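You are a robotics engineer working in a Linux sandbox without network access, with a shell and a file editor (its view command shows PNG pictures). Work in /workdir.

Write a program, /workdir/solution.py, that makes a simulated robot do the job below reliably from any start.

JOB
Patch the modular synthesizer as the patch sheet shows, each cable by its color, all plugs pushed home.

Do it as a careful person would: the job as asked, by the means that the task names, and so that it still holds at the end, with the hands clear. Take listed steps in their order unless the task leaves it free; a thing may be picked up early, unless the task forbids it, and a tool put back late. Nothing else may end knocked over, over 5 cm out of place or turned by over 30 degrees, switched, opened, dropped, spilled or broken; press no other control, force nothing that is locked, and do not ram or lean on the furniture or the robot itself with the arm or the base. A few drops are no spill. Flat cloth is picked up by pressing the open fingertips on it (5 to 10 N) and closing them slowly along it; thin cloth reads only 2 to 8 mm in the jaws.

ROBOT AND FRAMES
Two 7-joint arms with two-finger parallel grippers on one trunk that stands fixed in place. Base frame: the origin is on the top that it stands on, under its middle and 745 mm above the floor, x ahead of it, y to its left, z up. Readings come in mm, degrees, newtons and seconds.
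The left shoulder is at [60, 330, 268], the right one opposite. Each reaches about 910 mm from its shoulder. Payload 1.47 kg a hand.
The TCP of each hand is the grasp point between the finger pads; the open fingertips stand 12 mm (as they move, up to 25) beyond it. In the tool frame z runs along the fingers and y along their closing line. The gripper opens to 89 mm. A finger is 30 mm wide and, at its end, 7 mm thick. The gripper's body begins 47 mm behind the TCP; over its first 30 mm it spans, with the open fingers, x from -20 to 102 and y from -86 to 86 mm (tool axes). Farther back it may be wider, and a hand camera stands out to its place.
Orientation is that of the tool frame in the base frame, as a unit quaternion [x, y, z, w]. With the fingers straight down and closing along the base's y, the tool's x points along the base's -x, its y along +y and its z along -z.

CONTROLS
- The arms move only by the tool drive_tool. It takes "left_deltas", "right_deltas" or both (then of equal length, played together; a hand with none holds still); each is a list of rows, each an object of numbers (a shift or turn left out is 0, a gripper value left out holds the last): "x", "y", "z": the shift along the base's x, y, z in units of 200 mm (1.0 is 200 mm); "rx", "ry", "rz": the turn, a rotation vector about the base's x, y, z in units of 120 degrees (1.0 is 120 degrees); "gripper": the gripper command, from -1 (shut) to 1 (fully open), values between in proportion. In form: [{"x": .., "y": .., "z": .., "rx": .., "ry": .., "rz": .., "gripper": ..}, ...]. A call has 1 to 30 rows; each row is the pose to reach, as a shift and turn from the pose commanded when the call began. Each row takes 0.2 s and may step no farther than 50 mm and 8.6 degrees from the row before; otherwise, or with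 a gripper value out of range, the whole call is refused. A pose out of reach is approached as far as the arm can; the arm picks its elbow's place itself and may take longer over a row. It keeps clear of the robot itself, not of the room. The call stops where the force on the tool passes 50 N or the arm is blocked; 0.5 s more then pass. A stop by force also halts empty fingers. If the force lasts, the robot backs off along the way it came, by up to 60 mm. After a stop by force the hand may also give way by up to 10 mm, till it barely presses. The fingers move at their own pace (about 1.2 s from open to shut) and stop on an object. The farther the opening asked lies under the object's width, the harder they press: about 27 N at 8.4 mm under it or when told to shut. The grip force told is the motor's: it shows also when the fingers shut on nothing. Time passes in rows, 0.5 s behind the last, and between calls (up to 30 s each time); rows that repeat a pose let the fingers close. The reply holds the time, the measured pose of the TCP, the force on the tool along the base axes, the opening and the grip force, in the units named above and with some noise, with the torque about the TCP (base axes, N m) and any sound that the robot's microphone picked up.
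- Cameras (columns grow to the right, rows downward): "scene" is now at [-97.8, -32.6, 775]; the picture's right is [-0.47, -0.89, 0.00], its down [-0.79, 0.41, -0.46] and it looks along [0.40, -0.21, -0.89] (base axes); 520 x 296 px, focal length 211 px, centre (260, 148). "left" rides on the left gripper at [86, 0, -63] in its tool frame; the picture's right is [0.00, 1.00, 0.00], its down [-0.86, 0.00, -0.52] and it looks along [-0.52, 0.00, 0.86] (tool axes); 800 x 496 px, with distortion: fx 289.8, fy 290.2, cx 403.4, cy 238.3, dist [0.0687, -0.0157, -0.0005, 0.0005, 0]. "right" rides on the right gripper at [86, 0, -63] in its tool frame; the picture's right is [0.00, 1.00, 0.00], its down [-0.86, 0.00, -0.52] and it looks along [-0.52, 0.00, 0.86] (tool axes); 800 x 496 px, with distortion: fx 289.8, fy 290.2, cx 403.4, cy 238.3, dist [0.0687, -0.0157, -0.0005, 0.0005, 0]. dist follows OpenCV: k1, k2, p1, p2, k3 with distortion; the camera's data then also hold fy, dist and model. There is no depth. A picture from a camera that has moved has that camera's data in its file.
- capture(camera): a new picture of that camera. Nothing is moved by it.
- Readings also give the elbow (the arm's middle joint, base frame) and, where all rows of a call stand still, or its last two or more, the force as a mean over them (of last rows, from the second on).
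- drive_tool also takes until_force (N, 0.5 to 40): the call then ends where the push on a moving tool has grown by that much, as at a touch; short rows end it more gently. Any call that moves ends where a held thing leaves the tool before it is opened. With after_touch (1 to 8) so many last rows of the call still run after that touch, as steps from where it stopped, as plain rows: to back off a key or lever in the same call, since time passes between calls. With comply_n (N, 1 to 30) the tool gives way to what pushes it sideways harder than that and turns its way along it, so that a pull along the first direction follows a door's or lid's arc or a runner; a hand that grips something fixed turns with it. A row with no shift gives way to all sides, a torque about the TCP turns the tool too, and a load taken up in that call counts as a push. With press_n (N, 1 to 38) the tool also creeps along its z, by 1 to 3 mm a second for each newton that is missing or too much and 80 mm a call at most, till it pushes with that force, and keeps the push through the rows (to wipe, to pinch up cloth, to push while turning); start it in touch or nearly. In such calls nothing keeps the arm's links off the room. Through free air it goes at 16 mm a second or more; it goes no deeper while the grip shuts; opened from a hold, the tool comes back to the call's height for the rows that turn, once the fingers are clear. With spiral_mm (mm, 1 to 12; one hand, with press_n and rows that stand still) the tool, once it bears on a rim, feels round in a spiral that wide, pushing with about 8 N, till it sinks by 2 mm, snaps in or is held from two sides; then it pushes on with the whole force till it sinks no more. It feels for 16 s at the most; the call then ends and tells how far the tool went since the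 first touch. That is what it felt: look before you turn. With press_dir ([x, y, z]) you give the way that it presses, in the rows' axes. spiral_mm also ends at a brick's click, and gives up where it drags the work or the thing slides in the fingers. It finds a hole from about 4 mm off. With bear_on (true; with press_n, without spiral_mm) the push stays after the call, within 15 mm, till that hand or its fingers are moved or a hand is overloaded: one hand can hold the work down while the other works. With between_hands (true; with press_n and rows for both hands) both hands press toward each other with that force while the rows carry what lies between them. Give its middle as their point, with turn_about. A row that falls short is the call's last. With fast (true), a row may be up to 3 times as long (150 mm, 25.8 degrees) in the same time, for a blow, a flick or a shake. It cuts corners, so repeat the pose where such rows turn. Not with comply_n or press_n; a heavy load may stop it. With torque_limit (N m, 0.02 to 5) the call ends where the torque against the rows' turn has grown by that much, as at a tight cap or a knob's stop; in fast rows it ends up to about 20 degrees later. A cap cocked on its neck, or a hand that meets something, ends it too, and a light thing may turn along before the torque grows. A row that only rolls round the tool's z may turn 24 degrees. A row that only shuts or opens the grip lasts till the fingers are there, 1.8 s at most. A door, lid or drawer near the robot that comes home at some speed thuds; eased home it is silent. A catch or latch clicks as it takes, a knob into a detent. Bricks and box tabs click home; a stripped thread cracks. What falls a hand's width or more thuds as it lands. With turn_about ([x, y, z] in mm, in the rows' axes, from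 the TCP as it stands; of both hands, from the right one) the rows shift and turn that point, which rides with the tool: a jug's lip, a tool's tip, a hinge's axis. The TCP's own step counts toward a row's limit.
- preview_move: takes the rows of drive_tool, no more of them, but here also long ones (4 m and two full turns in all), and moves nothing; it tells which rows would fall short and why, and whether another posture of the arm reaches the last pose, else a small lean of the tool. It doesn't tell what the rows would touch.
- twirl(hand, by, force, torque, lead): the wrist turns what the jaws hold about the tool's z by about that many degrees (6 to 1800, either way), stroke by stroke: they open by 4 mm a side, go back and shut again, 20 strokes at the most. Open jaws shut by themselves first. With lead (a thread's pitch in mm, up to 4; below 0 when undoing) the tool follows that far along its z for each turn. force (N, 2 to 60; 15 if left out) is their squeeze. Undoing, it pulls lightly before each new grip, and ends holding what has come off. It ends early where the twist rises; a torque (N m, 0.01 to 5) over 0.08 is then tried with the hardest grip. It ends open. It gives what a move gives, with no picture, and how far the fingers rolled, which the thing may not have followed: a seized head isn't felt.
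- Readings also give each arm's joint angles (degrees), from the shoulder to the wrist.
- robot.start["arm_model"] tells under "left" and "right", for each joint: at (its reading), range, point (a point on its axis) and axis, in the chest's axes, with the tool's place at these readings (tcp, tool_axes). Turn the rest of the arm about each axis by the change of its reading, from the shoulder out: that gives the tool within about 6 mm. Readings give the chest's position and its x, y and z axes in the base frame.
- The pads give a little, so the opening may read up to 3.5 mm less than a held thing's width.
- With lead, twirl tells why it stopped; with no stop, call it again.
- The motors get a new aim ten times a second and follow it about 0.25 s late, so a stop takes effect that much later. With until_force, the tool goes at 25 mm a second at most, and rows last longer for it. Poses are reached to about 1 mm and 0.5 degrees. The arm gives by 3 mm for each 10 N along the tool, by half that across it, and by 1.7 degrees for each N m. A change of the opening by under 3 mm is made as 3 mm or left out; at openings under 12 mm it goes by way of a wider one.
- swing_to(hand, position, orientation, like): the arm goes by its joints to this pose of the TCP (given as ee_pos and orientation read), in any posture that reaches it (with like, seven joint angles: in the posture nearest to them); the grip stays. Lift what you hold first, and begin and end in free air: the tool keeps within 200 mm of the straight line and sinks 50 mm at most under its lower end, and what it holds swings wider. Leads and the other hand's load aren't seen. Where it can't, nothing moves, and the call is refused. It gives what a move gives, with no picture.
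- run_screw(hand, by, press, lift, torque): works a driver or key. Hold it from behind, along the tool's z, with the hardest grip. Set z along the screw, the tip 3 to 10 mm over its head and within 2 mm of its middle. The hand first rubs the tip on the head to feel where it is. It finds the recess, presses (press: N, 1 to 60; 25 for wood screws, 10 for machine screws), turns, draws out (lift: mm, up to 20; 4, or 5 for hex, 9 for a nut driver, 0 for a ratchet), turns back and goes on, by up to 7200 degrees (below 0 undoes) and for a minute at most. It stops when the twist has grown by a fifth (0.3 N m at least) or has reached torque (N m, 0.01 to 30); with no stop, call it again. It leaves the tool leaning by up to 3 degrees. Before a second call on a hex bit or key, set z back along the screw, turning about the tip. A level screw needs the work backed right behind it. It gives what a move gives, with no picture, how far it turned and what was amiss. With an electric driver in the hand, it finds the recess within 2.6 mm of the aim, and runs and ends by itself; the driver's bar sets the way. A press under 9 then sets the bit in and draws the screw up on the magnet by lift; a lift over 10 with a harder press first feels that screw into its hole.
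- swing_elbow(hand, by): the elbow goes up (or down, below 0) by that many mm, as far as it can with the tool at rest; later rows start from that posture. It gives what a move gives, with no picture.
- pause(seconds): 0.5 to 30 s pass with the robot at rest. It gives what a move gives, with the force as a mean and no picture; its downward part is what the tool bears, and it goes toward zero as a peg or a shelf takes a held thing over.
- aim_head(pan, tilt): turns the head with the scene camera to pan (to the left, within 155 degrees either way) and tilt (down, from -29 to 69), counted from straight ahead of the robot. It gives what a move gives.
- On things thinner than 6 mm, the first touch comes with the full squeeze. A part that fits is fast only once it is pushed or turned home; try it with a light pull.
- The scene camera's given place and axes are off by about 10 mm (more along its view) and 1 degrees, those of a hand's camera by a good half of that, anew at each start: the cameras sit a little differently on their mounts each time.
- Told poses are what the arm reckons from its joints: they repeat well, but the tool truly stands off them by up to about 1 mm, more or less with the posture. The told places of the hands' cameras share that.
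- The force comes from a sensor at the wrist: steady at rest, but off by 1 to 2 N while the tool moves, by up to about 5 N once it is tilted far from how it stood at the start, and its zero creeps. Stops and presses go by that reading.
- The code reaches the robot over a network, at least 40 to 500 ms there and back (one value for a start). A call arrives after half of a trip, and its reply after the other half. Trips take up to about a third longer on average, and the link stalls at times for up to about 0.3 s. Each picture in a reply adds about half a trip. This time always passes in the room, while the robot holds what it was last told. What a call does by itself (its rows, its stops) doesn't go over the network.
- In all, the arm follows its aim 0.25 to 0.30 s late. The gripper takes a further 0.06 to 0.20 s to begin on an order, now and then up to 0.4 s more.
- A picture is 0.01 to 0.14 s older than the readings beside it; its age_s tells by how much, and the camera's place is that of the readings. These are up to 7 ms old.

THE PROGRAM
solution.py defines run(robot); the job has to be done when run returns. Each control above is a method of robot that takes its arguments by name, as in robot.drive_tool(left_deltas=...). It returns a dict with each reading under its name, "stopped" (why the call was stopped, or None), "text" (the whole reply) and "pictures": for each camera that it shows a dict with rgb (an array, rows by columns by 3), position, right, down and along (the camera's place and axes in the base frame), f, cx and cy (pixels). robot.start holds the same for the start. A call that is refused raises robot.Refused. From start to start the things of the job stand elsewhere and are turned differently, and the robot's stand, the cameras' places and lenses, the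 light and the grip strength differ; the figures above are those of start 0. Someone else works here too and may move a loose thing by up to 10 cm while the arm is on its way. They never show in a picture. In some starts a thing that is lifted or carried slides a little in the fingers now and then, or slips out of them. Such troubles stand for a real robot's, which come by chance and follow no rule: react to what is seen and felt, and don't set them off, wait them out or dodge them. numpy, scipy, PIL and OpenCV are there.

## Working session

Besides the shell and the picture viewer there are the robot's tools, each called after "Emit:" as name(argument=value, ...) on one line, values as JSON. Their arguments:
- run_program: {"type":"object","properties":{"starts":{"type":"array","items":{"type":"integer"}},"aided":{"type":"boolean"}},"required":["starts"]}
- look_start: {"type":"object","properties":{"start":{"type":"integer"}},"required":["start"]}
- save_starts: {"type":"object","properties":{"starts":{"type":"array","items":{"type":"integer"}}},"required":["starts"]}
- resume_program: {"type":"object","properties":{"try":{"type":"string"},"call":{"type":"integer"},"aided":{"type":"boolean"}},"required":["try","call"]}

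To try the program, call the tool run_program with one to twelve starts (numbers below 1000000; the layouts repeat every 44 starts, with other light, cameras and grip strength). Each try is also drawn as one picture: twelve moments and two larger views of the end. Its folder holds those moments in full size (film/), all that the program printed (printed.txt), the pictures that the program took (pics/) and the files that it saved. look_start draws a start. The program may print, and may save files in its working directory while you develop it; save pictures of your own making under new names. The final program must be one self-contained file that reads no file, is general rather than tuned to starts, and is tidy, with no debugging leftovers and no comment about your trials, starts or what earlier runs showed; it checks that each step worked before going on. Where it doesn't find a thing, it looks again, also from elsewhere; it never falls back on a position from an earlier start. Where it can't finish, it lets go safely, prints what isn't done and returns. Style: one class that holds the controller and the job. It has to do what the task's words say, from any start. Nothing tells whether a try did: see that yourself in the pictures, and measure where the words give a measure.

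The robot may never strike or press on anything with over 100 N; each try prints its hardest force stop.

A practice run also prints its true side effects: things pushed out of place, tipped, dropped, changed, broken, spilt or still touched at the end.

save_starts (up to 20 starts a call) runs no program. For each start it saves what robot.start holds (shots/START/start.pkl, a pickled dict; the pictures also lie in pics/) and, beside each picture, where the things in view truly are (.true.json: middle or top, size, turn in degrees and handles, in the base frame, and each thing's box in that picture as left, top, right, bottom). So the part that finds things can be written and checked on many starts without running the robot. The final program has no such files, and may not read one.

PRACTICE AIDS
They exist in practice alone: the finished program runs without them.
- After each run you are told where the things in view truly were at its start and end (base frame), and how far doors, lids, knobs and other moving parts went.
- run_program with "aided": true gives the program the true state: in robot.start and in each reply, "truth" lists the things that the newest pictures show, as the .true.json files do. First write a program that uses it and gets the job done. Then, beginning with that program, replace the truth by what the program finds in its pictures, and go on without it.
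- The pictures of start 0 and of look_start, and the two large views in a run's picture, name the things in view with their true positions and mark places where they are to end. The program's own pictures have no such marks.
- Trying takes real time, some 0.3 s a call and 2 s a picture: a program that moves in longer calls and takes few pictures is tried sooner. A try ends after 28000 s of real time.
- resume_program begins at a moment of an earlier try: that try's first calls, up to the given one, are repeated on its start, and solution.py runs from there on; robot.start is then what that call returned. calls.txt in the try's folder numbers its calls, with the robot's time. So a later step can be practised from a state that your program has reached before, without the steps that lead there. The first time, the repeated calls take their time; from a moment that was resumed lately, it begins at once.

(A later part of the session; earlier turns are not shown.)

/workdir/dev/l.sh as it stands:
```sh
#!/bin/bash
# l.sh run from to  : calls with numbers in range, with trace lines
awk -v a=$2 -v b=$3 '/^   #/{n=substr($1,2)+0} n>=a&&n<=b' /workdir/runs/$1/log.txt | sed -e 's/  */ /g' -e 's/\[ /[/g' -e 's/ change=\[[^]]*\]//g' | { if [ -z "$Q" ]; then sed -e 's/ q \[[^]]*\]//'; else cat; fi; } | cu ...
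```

Emit:
run_program(starts=[44,47,51,52,55,56,60,66], aided=true)

```text
start 44: the program ran to its end; ended at 1292 s after 675 calls; force stops 0; side effects: none; picture: runs/031_start44/film.png
truly, at the start (base frame, mm): red synth cable middle [294.0, 29.0, 11.0]; yellow synth cable middle [311.0, -563.0, 11.0]; yellow synth plug middle [201.0, -549.0, 14.0], turned -88.0 degrees; yellow synth plug middle [202.0, -583.0, 14.0], turned -88.0 degrees; green synth cable middle [292.0, 97.0, 11.0]; blue synth cable middle [312.0, -631.0, 11.0]; blue synth plug middle [203.0, -617.0, 14.0], turned -88.0 degrees; blue synth plug middle [204.0, -651.0, 14.0], turned -88.0 degrees; pink synth cable middle [296.0, -39.0, 11.0]; patch sheet middle [563.0, -238.0, 133.0], turned -84.0 degrees; synth kit board middle [282.0, -269.0, 5.0], turned -88.0 degrees; modular synthesizer middle [258.0, -302.0, 38.0], turned -88.0 degrees
truly, at the end (base frame, mm): red synth cable middle [255.0, -266.0, 88.0]; red synth plug middle [250.0, -318.0, 65.0], turned -86.0 degrees; red synth plug middle [249.0, -286.0, 65.0], turned 90.0 degrees; yellow synth cable middle [256.0, -380.0, 76.0]; yellow synth plug middle [251.0, -350.0, 65.0], turned -81.0 degrees; green synth cable middle [247.0, -424.0, 79.0]; green synth plug middle [253.0, -414.0, 65.0], turned -71.0 degrees; green synth plug middle [210.0, -464.0, 65.0], turned 52.0 degrees; blue synth cable middle [207.0, -264.0, 84.0]; blue synth plug middle [207.0, -336.0, 65.0], turned -88.0 degrees; blue synth plug middle [247.0, -190.0, 65.0], turned 84.0 degrees; pink synth cable middle [237.0, -245.0, 98.0]; pink synth plug middle [245.0, -127.0, 65.0], turned 82.0 degrees; pink synth plug middle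 [252.0, -382.0, 65.0], turned -112.0 degrees; synth kit board middle [282.0, -269.0, 5.0], turned -88.0 degrees; modular synthesizer middle [258.0, -302.0, 38.0], turned -88.0 degrees
truly, parts that move: piano eighth octave c key slides from 0 (shut) to 10 (open) mm: -0 at the start, -0 to -0 on the way, -0 at the end; piano seventh octave b key slides from 0 (shut) to 10 (open) mm: -0 at the start, -0 to -0 on the way, -0 at the end; piano seventh octave a key slides from 0 (shut) to 10 (open) mm: -0 at the start, -0 to -0 on the way, -0 at the end; piano seventh octave g key slides from 0 (shut) to 10 (open) mm: -0 at the start, -0 to -0 on the way, -0 at the end; piano seventh octave a sharp key slides from 0 (shut) to 10 (open) mm: -0 at the start, -0 to -0 on the way, -0 at the end; piano seventh octave g sharp key slides from 0 (shut) to 10 (open) mm: -0 at the start, -0 to -0 on the way, -0 at the end; piano seventh octave f key slides from 0 (shut) to 10 (open) mm: -0 at the start, -0 to -0 on the way, -0 at the end; piano seventh octave e key slides from 0 (shut) to 10 (open) mm: -0 at the start, -0 to -0 on the way, -0 at the end
All cables are patched and pushed home.

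start 47: the program ran to its end; ended at 1147 s after 674 calls; force stops 1, the hardest at 101 N; side effects: none; picture: runs/031_start47/film.png
truly, at the start (base frame, mm): red synth cable middle [321.0, 19.0, 11.0]; red synth plug middle [212.0, 38.0, 14.0], turned -92.0 degrees; red synth plug middle [211.0, 4.0, 14.0], turned -92.0 degrees; yellow synth cable middle [305.0, -573.0, 11.0]; yellow synth plug middle [196.0, -553.0, 14.0], turned -92.0 degrees; yellow synth plug middle [195.0, -587.0, 14.0], turned -92.0 degrees; green synth cable middle [322.0, 86.0, 11.0]; green synth plug middle [214.0, 106.0, 14.0], turned -92.0 degrees; green synth plug middle [213.0, 72.0, 14.0], turned -92.0 degrees; blue synth cable middle [303.0, -641.0, 11.0]; blue synth plug middle [194.0, -621.0, 14.0], turned -92.0 degrees; blue synth plug middle [193.0, -655.0, 14.0], turned -92.0 degrees; pink synth cable middle [318.0, -50.0, 11.0]; pink synth plug middle [210.0, -30.0, 14.0], turned -92.0 degrees; pink synth plug middle [209.0, -64.0, 14.0], turned -92.0 degrees; patch sheet middle [561.0, -131.0, 133.0], turned -93.0 degrees
truly, at the end (base frame, mm): red synth cable middle [284.0, -315.0, 82.0]; red synth plug middle [258.0, -326.0, 65.0], turned -85.0 degrees; red synth plug middle [259.0, -294.0, 65.0], turned 105.0 degrees; yellow synth cable middle [261.0, -407.0, 84.0]; yellow synth plug middle [257.0, -358.0, 65.0], turned -66.0 degrees; yellow synth plug middle [255.0, -454.0, 65.0], turned 97.0 degrees; green synth cable middle [246.0, -434.0, 81.0]; green synth plug middle [210.0, -469.0, 65.0], turned 120.0 degrees; green synth plug middle [256.0, -422.0, 65.0], turned 168.0 degrees; blue synth cable middle [251.0, -274.0,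 82.0]; blue synth plug middle [261.0, -198.0, 65.0], turned 73.0 degrees; blue synth plug middle [214.0, -341.0, 65.0], turned 95.0 degrees; pink synth cable middle [249.0, -252.0, 95.0]; pink synth plug middle [263.0, -134.0, 65.0], turned 83.0 degrees; pink synth plug middle [256.0, -390.0, 65.0], turned -101.0 degrees; patch sheet middle [561.0, -131.0, 133.0], turned -93.0 degrees
truly, parts that move: piano eighth octave c key slides from 0 (shut) to 10 (open) mm: -0 at the start, -0 to -0 on the way, -0 at the end; piano seventh octave b key slides from 0 (shut) to 10 (open) mm: -0 at the start, -0 to -0 on the way, -0 at the end; piano seventh octave a key slides from 0 (shut) to 10 (open) mm: -0 at the start, -0 to -0 on the way, -0 at the end; piano seventh octave g key slides from 0 (shut) to 10 (open) mm: -0 at the start, -0 to -0 on the way, -0 at the end; piano seventh octave a sharp key slides from 0 (shut) to 10 (open) mm: -0 at the start, -0 to -0 on the way, -0 at the end; piano seventh octave g sharp key slides from 0 (shut) to 10 (open) mm: -0 at the start, -0 to -0 on the way, -0 at the end; piano seventh octave f sharp key slides from 0 (shut) to 10 (open) mm: -0 at the start, -0 to -0 on the way, -0 at the end; piano seventh octave f key slides from 0 (shut) to 10 (open) mm: -0 at the start, -0 to -0 on the way, -0 at the end
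All cables are patched and pushed home.

start 51: the program ran to its end; ended at 1284 s after 715 calls; force stops 0; side effects: none; picture: runs/031_start51/film.png
truly, at the start (base frame, mm): red synth cable middle [307.0, 24.0, 11.0]; red synth plug middle [199.0, 44.0, 14.0], turned -91.0 degrees; red synth plug middle [198.0, 10.0, 14.0], turned -91.0 degrees; yellow synth cable middle [295.0, -568.0, 11.0]; yellow synth plug middle [186.0, -548.0, 14.0], turned -91.0 degrees; yellow synth plug middle [185.0, -582.0, 14.0], turned -91.0 degrees; green synth cable middle [309.0, 92.0, 11.0]; green synth plug middle [199.0, 78.0, 14.0], turned -91.0 degrees; blue synth cable middle [293.0, -636.0, 11.0]; blue synth plug middle [184.0, -616.0, 14.0], turned -91.0 degrees; blue synth plug middle [183.0, -650.0, 14.0], turned -91.0 degrees; pink synth cable middle [306.0, -44.0, 11.0]; pink synth plug middle [197.0, -24.0, 14.0], turned -91.0 degrees; pink synth plug middle [196.0, -58.0, 14.0], turned -91.0 degrees; modular synthesizer middle [255.0, -305.0, 38.0], turned -91.0 degrees; patch sheet middle [574.0, -303.0, 133.0], turned -91.0 degrees
truly, at the end (base frame, mm): red synth cable middle [254.0, -267.0, 85.0]; red synth plug middle [246.0, -321.0, 65.0], turned -93.0 degrees; red synth plug middle [247.0, -289.0, 65.0], turned 105.0 degrees; yellow synth cable middle [245.0, -405.0, 74.0]; yellow synth plug middle [246.0, -353.0, 65.0], turned -64.0 degrees; yellow synth plug middle [244.0, -449.0, 65.0], turned 93.0 degrees; green synth cable middle [203.0, -426.0, 82.0]; green synth plug middle [244.0, -417.0, 65.0], turned -66.0 degrees; green synth plug middle [199.0, -464.0, 65.0], turned 95.0 degrees; blue synth cable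 middle [206.0, -262.0, 87.0]; blue synth plug middle [202.0, -336.0, 65.0], turned -89.0 degrees; blue synth plug middle [249.0, -193.0, 65.0], turned 88.0 degrees; pink synth cable middle [238.0, -246.0, 99.0]; pink synth plug middle [251.0, -129.0, 65.0], turned 64.0 degrees; pink synth plug middle [245.0, -385.0, 65.0], turned -101.0 degrees; synth kit board middle [281.0, -272.0, 5.0], turned -91.0 degrees
truly, parts that move: piano eighth octave c key slides from 0 (shut) to 10 (open) mm: -0 at the start, -0 to -0 on the way, -0 at the end; piano seventh octave b key slides from 0 (shut) to 10 (open) mm: -0 at the start, -0 to -0 on the way, -0 at the end; piano seventh octave a key slides from 0 (shut) to 10 (open) mm: -0 at the start, -0 to -0 on the way, -0 at the end; piano seventh octave a sharp key slides from 0 (shut) to 10 (open) mm: -0 at the start, -0 to -0 on the way, -0 at the end; piano seventh octave g key slides from 0 (shut) to 10 (open) mm: -0 at the start, -0 to -0 on the way, -0 at the end; piano seventh octave f key slides from 0 (shut) to 10 (open) mm: -0 at the start, -0 to -0 on the way, -0 at the end; piano seventh octave g sharp key slides from 0 (shut) to 10 (open) mm: -0 at the start, -0 to -0 on the way, -0 at the end; piano seventh octave e key slides from 0 (shut) to 10 (open) mm: -0 at the start, -0 to -0 on the way, -0 at the end
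All cables are patched and pushed home.

start 52: the program ran to its end; ended at 1153 s after 672 calls; force stops 0; side effects: none; picture: runs/031_start52/film.png
truly, at the start (base frame, mm): red synth cable middle [300.0, 33.0, 11.0]; red synth plug middle [192.0, 52.0, 14.0], turned -91.0 degrees; red synth plug middle [191.0, 18.0, 14.0], turned -91.0 degrees; yellow synth cable middle [290.0, -559.0, 11.0]; yellow synth plug middle [181.0, -540.0, 14.0], turned -91.0 degrees; yellow synth plug middle [180.0, -574.0, 14.0], turned -91.0 degrees; green synth cable middle [301.0, 101.0, 11.0]; green synth plug middle [193.0, 120.0, 14.0], turned -91.0 degrees; green synth plug middle [192.0, 86.0, 14.0], turned -91.0 degrees; blue synth cable middle [288.0, -627.0, 11.0]; blue synth plug middle [179.0, -608.0, 14.0], turned -91.0 degrees; blue synth plug middle [179.0, -642.0, 14.0], turned -91.0 degrees; pink synth cable middle [299.0, -35.0, 11.0]; pink synth plug middle [190.0, -16.0, 14.0], turned -91.0 degrees; pink synth plug middle [190.0, -50.0, 14.0], turned -91.0 degrees; patch sheet middle [571.0, -113.0, 133.0], turned -89.0 degrees
truly, at the end (base frame, mm): red synth cable middle [267.0, -309.0, 83.0]; red synth plug middle [241.0, -280.0, 65.0], turned 106.0 degrees; red synth plug middle [241.0, -312.0, 65.0], turned 109.0 degrees; yellow synth cable middle [263.0, -397.0, 74.0]; yellow synth plug middle [240.0, -344.0, 65.0], turned -65.0 degrees; yellow synth plug middle [239.0, -440.0, 65.0], turned 109.0 degrees; green synth cable middle [173.0, -427.0, 125.0]; green synth plug middle [195.0, -455.0, 65.0], turned 54.0 degrees; green synth plug middle [239.0, -408.0, 65.0], turned 135.0 degrees; blue synth cable middle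 [197.0, -254.0, 86.0]; blue synth plug middle [197.0, -327.0, 65.0], turned -73.0 degrees; blue synth plug middle [243.0, -184.0, 65.0], turned 98.0 degrees; pink synth cable middle [234.0, -237.0, 90.0]; pink synth plug middle [244.0, -120.0, 65.0], turned 94.0 degrees; pink synth plug middle [240.0, -376.0, 65.0], turned -103.0 degrees; patch sheet middle [571.0, -113.0, 133.0], turned -89.0 degrees
truly, parts that move: piano eighth octave c key slides from 0 (shut) to 10 (open) mm: -0 at the start, -0 to -0 on the way, -0 at the end; piano seventh octave b key slides from 0 (shut) to 10 (open) mm: -0 at the start, -0 to -0 on the way, -0 at the end; piano seventh octave a key slides from 0 (shut) to 10 (open) mm: -0 at the start, -0 to -0 on the way, -0 at the end; piano seventh octave g key slides from 0 (shut) to 10 (open) mm: -0 at the start, -0 to -0 on the way, -0 at the end
All cables are patched and pushed home.

start 55: the program ran to its end; ended at 1196 s after 678 calls; force stops 0; side effects: none; picture: runs/031_start55/film.png
truly, at the start (base frame, mm): red synth cable middle [296.0, -10.0, 11.0]; yellow synth cable middle [321.0, -602.0, 11.0]; yellow synth plug middle [211.0, -589.0, 14.0], turned -88.0 degrees; yellow synth plug middle [213.0, -623.0, 14.0], turned -88.0 degrees; green synth cable middle [292.0, 58.0, 11.0]; blue synth cable middle [324.0, -670.0, 11.0]; blue synth plug middle [214.0, -657.0, 14.0], turned -87.0 degrees; blue synth plug middle [216.0, -691.0, 14.0], turned -88.0 degrees; pink synth cable middle [298.0, -78.0, 11.0]; patch sheet middle [584.0, -199.0, 133.0], turned -89.0 degrees; synth kit board middle [288.0, -308.0, 5.0], turned -88.0 degrees; modular synthesizer middle [265.0, -342.0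, 38.0], turned -88.0 degrees
truly, at the end (base frame, mm): red synth cable middle [286.0, -356.0, 83.0]; red synth plug middle [256.0, -326.0, 65.0], turned 89.0 degrees; red synth plug middle [257.0, -358.0, 65.0], turned 108.0 degrees; yellow synth cable middle [265.0, -420.0, 77.0]; yellow synth plug middle [259.0, -390.0, 65.0], turned -80.0 degrees; yellow synth plug middle [263.0, -486.0, 65.0], turned 91.0 degrees; green synth cable middle [188.0, -467.0, 101.0]; green synth plug middle [220.0, -504.0, 65.0], turned 54.0 degrees; green synth plug middle [262.0, -454.0, 65.0], turned 135.0 degrees; blue synth cable middle [214.0, -304.0, 82.0]; blue synth plug middle [214.0, -376.0, 65.0], turned -73.0 degrees; blue synth plug middle [252.0, -230.0, 65.0], turned 82.0 degrees; pink synth cable middle [240.0, -287.0, 100.0]; pink synth plug middle [249.0, -166.0, 65.0], turned 65.0 degrees; pink synth plug middle [260.0, -422.0, 65.0], turned -103.0 degrees; synth kit board middle [288.0, -308.0, 5.0], turned -88.0 degrees
truly, parts that move: piano eighth octave c key slides from 0 (shut) to 10 (open) mm: -0 at the start, -0 to -0 on the way, -0 at the end; piano seventh octave b key slides from 0 (shut) to 10 (open) mm: -0 at the start, -0 to -0 on the way, -0 at the end; piano seventh octave a key slides from 0 (shut) to 10 (open) mm: -0 at the start, -0 to -0 on the way, -0 at the end; piano seventh octave g key slides from 0 (shut) to 10 (open) mm: -0 at the start, -0 to -0 on the way, -0 at the end; piano seventh octave f key slides from 0 (shut) to 10 (open) mm: -0 at the start, -0 to -0 on the way, -0 at the end; piano seventh octave f sharp key slides from 0 (shut) to 10 (open) mm: -0 at the start, -0 to -0 on the way, -0 at the end; piano seventh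 octave e key slides from 0 (shut) to 10 (open) mm: -0 at the start, -0 to -0 on the way, -0 at the end; piano seventh octave a sharp key slides from 0 (shut) to 10 (open) mm: -0 at the start, -0 to -0 on the way, -0 at the end
All cables are patched and pushed home.

start 56: the program ran to its end; ended at 1214 s after 719 calls; force stops 0; side effects: none; picture: runs/031_start56/film.png
truly, at the start (base frame, mm): red synth cable middle [290.0, 3.0, 11.0]; red synth plug middle [180.0, 16.0, 14.0], turned -88.0 degrees; red synth plug middle [181.0, -18.0, 14.0], turned -88.0 degrees; yellow synth cable middle [308.0, -589.0, 11.0]; yellow synth plug middle [198.0, -576.0, 14.0], turned -88.0 degrees; yellow synth plug middle [199.0, -609.0, 14.0], turned -88.0 degrees; green synth cable middle [288.0, 71.0, 11.0]; green synth plug middle [178.0, 84.0, 14.0], turned -88.0 degrees; green synth plug middle [179.0, 50.0, 14.0], turned -88.0 degrees; blue synth cable middle [310.0, -657.0, 11.0]; blue synth plug middle [200.0, -643.0, 14.0], turned -88.0 degrees; blue synth plug middle [201.0, -677.0, 14.0], turned -88.0 degrees; pink synth cable middle [292.0, -66.0, 11.0]; pink synth plug middle [182.0, -52.0, 14.0], turned -88.0 degrees; pink synth plug middle [183.0, -86.0, 14.0], turned -88.0 degrees; patch sheet middle [576.0, -213.0, 133.0], turned -87.0 degrees
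truly, at the end (base frame, mm): red synth cable middle [273.0, -336.0, 92.0]; red synth plug middle [246.0, -313.0, 65.0], turned 88.0 degrees; red synth plug middle [247.0, -345.0, 65.0], turned 88.0 degrees; yellow synth cable middle [255.0, -410.0, 75.0]; yellow synth plug middle [248.0, -377.0, 65.0], turned -83.0 degrees; green synth cable middle [243.0, -452.0, 78.0]; green synth plug middle [250.0, -441.0, 65.0], turned -66.0 degrees; blue synth cable middle [193.0, -294.0, 94.0]; blue synth plug middle [203.0, -362.0, 65.0], turned 76.0 degrees; blue synth plug middle [243.0, -217.0, 65.0], turned 129.0 degrees; pink synth cable middle [234.0, -271.0, 98.0]; pink synth plug middle [241.0, -153.0, 65.0], turned 62.0 degrees; pink synth plug middle [249.0, -409.0, 65.0], turned -106.0 degrees; synth kit board middle [279.0, -295.0, 5.0], turned -88.0 degrees; modular synthesizer middle [254.0, -329.0, 38.0], turned -88.0 degrees; patch sheet middle [576.0, -213.0, 133.0], turned -87.0 degrees
truly, parts that move: piano eighth octave c key slides from 0 (shut) to 10 (open) mm: -0 at the start, -0 to -0 on the way, -0 at the end; piano seventh octave b key slides from 0 (shut) to 10 (open) mm: -0 at the start, -0 to -0 on the way, -0 at the end; piano seventh octave a key slides from 0 (shut) to 10 (open) mm: -0 at the start, -0 to -0 on the way, -0 at the end; piano seventh octave g key slides from 0 (shut) to 10 (open) mm: -0 at the start, -0 to -0 on the way, -0 at the end
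Setback: the blue cable hung against the arm.
All cables are patched and pushed home.

start 60: the program ran to its end; ended at 1221 s after 751 calls; force stops 0; side effects: none; picture: runs/031_start60/film.png
truly, at the start (base frame, mm): red synth cable middle [297.0, -5.0, 11.0]; red synth plug middle [187.0, 9.0, 14.0], turned -88.0 degrees; red synth plug middle [188.0, -25.0, 14.0], turned -88.0 degrees; yellow synth cable middle [314.0, -597.0, 11.0]; yellow synth plug middle [204.0, -583.0, 14.0], turned -88.0 degrees; yellow synth plug middle [205.0, -617.0, 14.0], turned -88.0 degrees; green synth cable middle [295.0, 63.0, 11.0]; green synth plug middle [186.0, 77.0, 14.0], turned -88.0 degrees; green synth plug middle [187.0, 43.0, 14.0], turned -88.0 degrees; blue synth cable middle [315.0, -665.0, 11.0]; blue synth plug middle [206.0, -651.0, 14.0], turned -88.0 degrees; blue synth plug middle [207.0, -685.0, 14.0], turned -88.0 degrees; pink synth cable middle [299.0, -73.0, 11.0]; pink synth plug middle [189.0, -59.0, 14.0], turned -88.0 degrees; pink synth plug middle [190.0, -93.0, 14.0], turned -88.0 degrees; patch sheet middle [566.0, -338.0, 133.0], turned -90.0 degrees
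truly, at the end (base frame, mm): red synth cable middle [256.0, -298.0, 83.0]; red synth plug middle [253.0, -352.0, 65.0], turned -89.0 degrees; red synth plug middle [252.0, -320.0, 65.0], turned 118.0 degrees; yellow synth cable middle [257.0, -434.0, 73.0]; yellow synth plug middle [254.0, -384.0, 65.0], turned -60.0 degrees; green synth cable middle [247.0, -465.0, 76.0]; green synth plug middle [256.0, -448.0, 65.0], turned -64.0 degrees; blue synth cable middle [212.0, -301.0, 131.0]; blue synth plug middle [210.0, -369.0, 65.0], turned 116.0 degrees; blue synth plug middle [250.0, -224.0, 65.0], turned 122.0 degrees; pink synth cable middle [235.0, -287.0, 87.0]; pink synth plug middle [248.0, -160.0, 65.0], turned 100.0 degrees; pink synth plug middle [255.0, -416.0, 65.0], turned -118.0 degrees; synth kit board middle [285.0, -302.0, 5.0], turned -88.0 degrees; modular synthesizer middle [261.0, -336.0, 38.0], turned -88.0 degrees; yellow band t-shirt middle [312.0, 258.0, 35.0], its own corners (two of the hem, then the upper outer ends) [[354.0, 285.0, 1.0], [314.0, 248.0, 1.0], [199.0, 285.0, 1.0], [282.0, 294.0, 1.0]], the middle of its top edge [280.0, 279.0, 59.0], 16% lying open
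truly, parts that move: piano eighth octave c key slides from 0 (shut) to 10 (open) mm: -0 at the start, -0 to -0 on the way, -0 at the end; piano seventh octave b key slides from 0 (shut) to 10 (open) mm: -0 at the start, -0 to -0 on the way, -0 at the end; piano seventh octave a key slides from 0 (shut) to 10 (open) mm: -0 at the start, -0 to -0 on the way, -0 at the end; piano seventh octave g key slides from 0 (shut) to 10 (open) mm: -0 at the start, -0 to -0 on the way, -0 at the end
Setback: the blue cable hung against the arm.
All cables are patched and pushed home.

start 66: the program ran to its end; ended at 1310 s after 680 calls; force stops 0; side effects: none; picture: runs/031_start66/film.png
truly, at the start (base frame, mm): red synth cable middle [294.0, 52.0, 11.0]; yellow synth cable middle [324.0, -540.0, 11.0]; yellow synth plug middle [214.0, -528.0, 14.0], turned -87.0 degrees; yellow synth plug middle [216.0, -562.0, 14.0], turned -87.0 degrees; green synth cable middle [291.0, 120.0, 11.0]; blue synth cable middle [327.0, -608.0, 11.0]; blue synth plug middle [217.0, -596.0, 14.0], turned -87.0 degrees; blue synth plug middle [219.0, -630.0, 14.0], turned -87.0 degrees; pink synth cable middle [297.0, -16.0, 11.0]; patch sheet middle [570.0, -267.0, 133.0], turned -93.0 degrees; synth kit board middle [289.0, -246.0, 5.0], turned -87.0 degrees; modular synthesizer middle [266.0, -280.0, 38.0], turned -87.0 degrees
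truly, at the end (base frame, mm): red synth cable middle [281.0, -265.0, 84.0]; red synth plug middle [257.0, -265.0, 65.0], turned 101.0 degrees; red synth plug middle [258.0, -297.0, 65.0], turned 115.0 degrees; yellow synth cable middle [270.0, -372.0, 81.0]; yellow synth plug middle [260.0, -328.0, 65.0], turned -61.0 degrees; green synth cable middle [266.0, -411.0, 76.0]; blue synth cable middle [211.0, -243.0, 84.0]; blue synth plug middle [215.0, -315.0, 65.0], turned -89.0 degrees; blue synth plug middle [252.0, -169.0, 65.0], turned 102.0 degrees; pink synth cable middle [236.0, -231.0, 98.0]; pink synth plug middle [249.0, -105.0, 65.0], turned 100.0 degrees; pink synth plug middle [262.0, -360.0, 65.0], turned -99.0 degrees; synth kit board middle [289.0, -246.0, 5.0], turned -87.0 degrees; modular synthesizer middle [266.0, -280.0, 38.0], turned -87.0 degrees; yellow band t-shirt middle [312.0, 308.0, 35.0], its own corners (two of the hem, then the upper outer ends) [[354.0, 335.0, 1.0], [314.0, 298.0, 1.0], [199.0, 335.0, 1.0], [282.0, 344.0, 1.0]], the middle of its top edge [280.0, 329.0, 59.0], 16% lying open; patch sheet middle [570.0, -267.0, 133.0], turned -93.0 degrees
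truly, parts that move: piano eighth octave c key slides from 0 (shut) to 10 (open) mm: -0 at the start, -0 to -0 on the way, -0 at the end; piano seventh octave b key slides from 0 (shut) to 10 (open) mm: -0 at the start, -0 to -0 on the way, -0 at the end; piano seventh octave a key slides from 0 (shut) to 10 (open) mm: -0 at the start, -0 to -0 on the way, -0 at the end; piano seventh octave g key slides from 0 (shut) to 10 (open) mm: -0 at the start, -0 to -0 on the way, -0 at the end; piano seventh octave a sharp key slides from 0 (shut) to 10 (open) mm: -0 at the start, -0 to -0 on the way, -0 at the end; piano seventh octave g sharp key slides from 0 (shut) to 10 (open) mm: -0 at the start, -0 to -0 on the way, -0 at the end; piano seventh octave f key slides from 0 (shut) to 10 (open) mm: -0 at the start, -0 to -0 on the way, -0 at the end; piano seventh octave f sharp key slides from 0 (shut) to 10 (open) mm: -0 at the start, -0 to -0 on the way, -0 at the end
All cables are patched and pushed home.
```

```bash
cd /workdir; python3 dev/sum.py 031; grep -n "STOP" runs/031_start47/log.txt | grep -v "as much as was asked" | cut -c1-300; cat runs/031_start47/printed.txt; grep -n -i "force" runs/031_start47/calls.txt | head; grep -h "foot {" runs/031_start*/log.txt
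```

```text
031_start44 t1292 B30 j2 L-0,0 B30 j13 L-1,-0 R30 j5 L3,2 R L1,0 R30 j6 L1,1 Y30 j10 L-1,-0 Y30 j7 L0,-0 P30 j0 L0,0 P30 j8 L-0,-0 G30 j14 L1,1 G40-s j9 L0,0
     snaps [15, 16, 20, 20, 14, 12, 10, 20, 18, 12] spirals [17, 13, 12, 12]
031_start47 t1147 B30 j13 L-0,1 B30 j2 L0,1 R30 j5 L1,1 R30 j6 L0,1 Y30 j10 L1,1 Y30 j7 L2,1 P30 j0 L99,2 P30 j8 L0,1 G30 j14 L0,1 <#541 limit at 101> G40-s j9 L3,2
     snaps [9, 6, 17, 25, 18, 13, 12, 13, 11, 18] spirals [3, 18, 17, 3, 5, 3, 14, 7, 3]
031_start51 t1284 B30 j2 L0,-1 B30 j13 L-1,-1 R30 j5 L1,0 R L1,1 R30 j6 L1,1 Y30 j10 L0,-1 Y30 j7 L-1,-1 R L-0,-0 P30 j0 L-0,-1 P30 j8 L0,-1 G30 j14 L2,2 G48 j9 L-1,-7,2,3 miss#600 L-2,-4 miss#612 L-7,-10,2,1 miss#624 L-5,-9,3,3
     snaps [19, 16, 14, 15, 13, 18, 18, 17, 12, 20] spirals [8, 18, 17, 3, 3, 9, 9, 17, 17, 3, 17, 18]
031_start52 t1153 B30 j2 L4,4 B30 j13 L-0,-1 R30 j5 L0,0 R30 j6 L0,0 Y30 j10 L-1,-1 Y30 j7 L-1,-0 R L-0,-0 P30 j0 L2,2 P30 j8 L-1,-1 G30 j14 L2,1 G48 j9 L0,0
     snaps [22, 13, 8, 15, 12, 30, 14, 21, 12, 7] spirals [6, 11, 17, 9, 11, 10, 3, 19]
031_start55 t1196 B30 j2 L0,1 B30 j13 L2,2 R30 j5 L6,7,-1,-1 R30 j6 L2,3 Y30 j10 L1,1 Y30 j7 L7,7,0,-1 P30 j0 L3,4 miss#422 L19,19,1,1 P30 j8 L2,3 G30 j14 L0,0 G40-s j9 L-3,-1
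     snaps [18, 17, 9, 25, 9, 18, 22, 14, 19, 14] spirals [6, 6, 4, 5, 4, 17, 10, 6, 11, 5]
031_start56 t1214 B30 j13 L0,-0 B30 j2 L-1,-1 R30 j5 L0,-0 R30s j6 L1,0 Y30 j10 L-1,-1 Y30 j7 L0,-0 P30 j0 L0,-0 P30 j8 L0,-0 G30 j14 L1,0 G40-s j9 L1,1 [#670 the blue cable hung against the arm.]
     snaps [18, 13, 18, 7, 15, 14, 20, 26, 20, 17] spirals [9, 17, 7, 12, 8, 12, 13]
031_start60 t1221 B30 j13 L0,0 B30 j2 L-1,-0 R30 j5 L2,3 R L2,2 R30 j6 L3,3 Y30 j10 L-2,-2 Y30 j7 L-1,-1 R L-1,-1 P30 j0 L4,4 P30 j8 L-2,-1 G30 j14 L3,3 G40-s j9 L-2,-2 [#706 the blue cable hung against the arm.]
     snaps [8, 25, 11, 19, 14, 11, 13, 25, 14, 17] spirals [6, 13, 10, 7]
031_start66 t1310 B30 j2 L2,2 B30 j13 L1,1 R30 j5 L1,1 R30 j6 L1,1 Y30 j10 L0,0 Y30 j7 L1,1 P30 j0 L2,1 R L2,1 P30 j8 L2,2 G30 j14 L1,2 G40 j9 L1,1
     snaps [15, 10, 21, 12, 20, 18, 23, 9, 24, 15] spirals [4, 3, 4, 5, 4, 5, 4, 6, 5, 9]
75:   #57 t116 r3 [ 237.5 -341.5   90.8] [-1.8 30.6  0.1] F [-0.5 -0.1  1.5] o 9.3 q [5, -17, -8, 159, -3, 69, 1] {'press_n': 7, 'press_dir': [0, 0, -1], 'spiral_mm': 3.5} STOP 3 it sank and bears again, or is held from two sides; the commanded pose is now the measured one 
282:   #210 t401 r3 [ 280.4 -324.6   88.6] [-0.3 32.3 -0.7] F [ 0.7 -0.7  0.4] o 9.6 q [-28, -7, 29, 149, 3, 69, -2] {'press_n': 7, 'press_dir': [0, 0, -1], 'spiral_mm': 3.5} STOP 3 it sank and bears again, or is held from two sides; the commanded pose is now the measured one 
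393:   #295 t535 r3 [ 279.  -454.3   90.5] [-1.9 31.7 -0.3] F [ 0.4 -0.3  1. ] o 9.3 q [-18, -3, -3, 146, -11, 68, -12] {'press_n': 7, 'press_dir': [0, 0, -1], 'spiral_mm': 3.5} STOP 3 it sank and bears again, or is held from two sides; the commanded pose is now the measured one 
446:   #334 t610 r3 [ 280.6 -359.6   90.5] [-2.1 30.5  0.1] F [1.1 0.2 0.9] o 9.6 q [11, -8, -17, 150, -4, 68, 0] {'press_n': 7, 'press_dir': [0, 0, -1], 'spiral_mm': 3.5} STOP 3 it sank and bears again, or is held from two sides; the commanded pose is now the measured one 
552:   #414 t737 r3 [ 287.7 -134.8   91.3] [-1.9 31.9  0.3] F [0.1 0.1 1. ] o 9.3 q [25, 3, 4, 139, 17, 67, 20] {'press_n': 7, 'press_dir': [0, 0, -1], 'spiral_mm': 3.5} STOP 3 it sank and bears again, or is held from two sides; the commanded pose is now the measured one 
605:   #453 t823 r3 [ 278.5 -391.1   88.9] [ 1.2 32.2  0.8] F [0.9 0.8 0.9] o 9.6 q [-30, -6, 19, 149, -4, 69, -10] {'press_n': 7, 'press_dir': [0, 0, -1], 'spiral_mm': 3.5} STOP 3 it sank and bears again, or is held from two sides; the commanded pose is now the measured one 
709:   #531 t959 r3 [ 229.6 -463.6   91. ] [14.8 30.9  0. ] F [-0.1 -0.1  1. ] o 9.6 q [-114, 91, 104, 150, -65, 126, 27] {'press_n': 7, 'press_dir': [0, 0, -1], 'spiral_mm': 3.5} STOP 3 it sank and bears again, or is held from two sides; the commanded pose is now the measured one 
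772:   #578 t1045 r3 [ 280.8 -423.    89.4] [-1.3 40.9  0.4] F [1.4 0.1 0.7] o 9.6 q [-11, 4, -4, 140, -8, 76, -8] {'press_n': 7, 'press_dir': [0, 0, -1], 'spiral_mm': 3.5} STOP 3 it sank and bears again, or is held from two sides; the commanded pose is now the measured one 
All cables are patched and pushed home.
  foot {'pink': (0, 160), 'blue': (0, 125), 'red': (0, 171), 'yellow': (0, 153), 'green': (0, 179)}
  foot {'pink': (0, 170), 'blue': (0, 140), 'red': (0, 183), 'yellow': (0, 172), 'green': (0, 197)}
  foot {'pink': (0, 158), 'blue': (0, 118), 'red': (0, 167), 'yellow': (0, 143), 'green': (0, 118)}
  foot {'pink': (0, 156), 'blue': (0, 114), 'red': (0, 166), 'yellow': (0, 166), 'green': (0, 102)}
  foot {'pink': (0, 158), 'blue': (0, 133), 'red': (0, 184), 'yellow': (0, 173), 'green': (0, 132)}
  foot {'pink': (0, 156), 'blue': (226, 77), 'red': (0, 172), 'yellow': (0, 160), 'green': (0, 192)}
  foot {'pink': (0, 156), 'blue': (0, 97), 'red': (0, 172), 'yellow': (0, 160), 'green': (0, 192)}
  foot {'pink': (0, 156), 'blue': (0, 98), 'red': (0, 172), 'yellow': (0, 161), 'green': (0, 192)}
  foot {'pink': (0, 150), 'blue': (98, 83), 'red': (0, 166), 'yellow': (0, 170), 'green': (0, 204)}
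  foot {'pink': (0, 150), 'blue': (0, 119), 'red': (0, 168), 'yellow': (0, 170), 'green': (0, 204)}
  foot {'pink': (0, 150), 'blue': (0, 119), 'red': (0, 166), 'yellow': (0, 170), 'green': (0, 204)}
  foot {'pink': (0, 158), 'blue': (0, 142), 'red': (0, 188), 'yellow': (0, 167), 'green': (0, 185)}
```

```bash
cd /workdir; dev/l.sh 031_start47 520 552
```

```text
 #520 t942 r4 [380.1 -520.2 185.2] [-1.8 -0. -0.2] F [0.1 -0.7 0.3] o 9.6 
> plug_in (14)
 #521 t945 r11 [238. -483.5 154.2] [14. 18.1 0.7] F [0.5 -0.5 0. ] o 9.6 
 #522 PIC 99 right
 #523 t946 r1 [234.6 -473.5 144.3] [13.1 12.2 -0.3] F [0.1 -0.2 0.2] o 9.6 
 #524 PIC 100 right
 #525 t947 r2 [230.3 -455.7 133. ] [13.4 24.1 0. ] F [0.8 -0.3 0.1] o 9.6 
 #526 PIC 101 right
 #527 t948 r1 [232.7 -463.9 122.9] [13.1 29.8 -0.2] F [0.4 -0.3 -0.2] o 9.6 
 #528 PIC 102 right
< see_held {colour=green front=[211.4 -469. 92.7] axis=[0.009, -0.001, -1.0] quality=-0.03} raw lean 0,1 y 1.6
 truth [([212.0, -469.0, 103.0], 114.0, 1), ([198.0, -642.0, 14.0], -24.0, 90)]
< aim [211. -470.4 55.1]
< cover (5, 0)
> set_pin (14, [232. -463.2 85.2 13.4 30.3 0. ], 0)
 #529 t950 r3 [231.1 -463.1 104.5] [13.9 30.2 0.2] F [-0.9 -0.3 2.4] o 9.6 
 #530 t952 r20 [231.4 -462.6 98.1] [13.9 30.1 0.3] F [-0.9 0. 2.4] o 9.6 {'until_force': 5.0} STOP 8 the force on the tool changed by as much as was asked; the commanded pose now lies on the row's lin
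 #531 t959 r3 [229.6 -463.6 91. ] [14.8 30.9 0. ] F [-0.1 -0.1 1. ] o 9.6 {'press_n': 7, 'press_dir': [0, 0, -1], 'spiral_mm': 3.5} STOP 3 it sank and bears again, or is held from two sides; the comma
 #532 t960 r1 [229.6 -463.6 91. ] [14.8 30.9 0. ] F [0.3 -0.3 0.7] o 9.6 
 #533 t960 r1 [229.6 -463.3 91. ] [14.7 30.9 -0.2] F [1.5 -3.8 0.1] o 9.6 
 #534 t961 r1 [229.7 -464.1 91.1] [15.1 30.7 0.6] F [1. 4. 1.2] o 9.6 
 #535 t962 r1 [229.7 -463.9 91. ] [15. 30.9 0.2] F [0.4 0.5 0.7] o 9.6 
< set_pin True
 #536 t963 r1 [229.7 -463.8 91. ] [15. 30.9 0.2] F [0.8 0. 0.3] o 19.5 
 #537 t964 r1 [229.7 -463.9 91. ] [15. 30.9 0.2] F [0.8 -0.2 0.3] o 19.5 
 #538 t966 r4 [242.5 -460. 142.5] [15. 30.9 0.2] F [0.7 -0.3 0.5] o 19.5 
> advance (green)
 #539 t968 r8 [292.4 -553. 185.1] [-0.1 0.1 0.1] F [0.1 -0.3 0. ] o 19.5 
 #540 t970 r1 [292.3 -553.3 185. ] [0. 0.1 0. ] F [0.1 -0.3 0.1] o 88.8 
 #541 t972 r0 [211.2 -437.2 141. ] [74.6 69.4 51.9] F [2.8 0.8 0.5] o 88.8 {'hand': 'right', 'position': [292.3, -553.3, 185.0], 'orientation': [1.0, 0.0, -0.001, 0.0], 'like': [np.float64(-43.8564984
 #542 PIC 103 right
 #543 t978 r22 [264.1 -528. 230.1] [37. 0.8 0.1] F [0.1 0.1 0.5] o 88.8 
 #544 t980 r8 [255.9 -617.9 199.2] [-0. -0.2 0.2] F [0. -0.2 0.5] o 88.8 
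 #545 PIC 104 right
 #546 t981 r4 [289.9 -682.4 185.7] [0. 0. -0.3] F [0. -0.3 0.2] o 88.8 
 #547 PIC 105 right
< pick_out ()
 truth [([209.0, -469.0, 72.0], 116.0, 2), ([199.0, -642.0, 14.0], -23.0, 90)]
 #548 t987 r3 [288.4 -708.6 185.2] [0.1 0.2 0.3] F [0.4 -0.2 0.5] o 88.8 
 #549 PIC 106 right
 #550 t989 r4 [256.1 -642.3 199.3] [0.1 0. -0.3] F [0. -0.2 0.5] o 88.8 
 #551 PIC 107 right
 #552 t990 r4 [292.1 -577.3 185.5] [0.1 -0.2 -0. ] F [0.3 -0.3 0.2] o 88.8 
```

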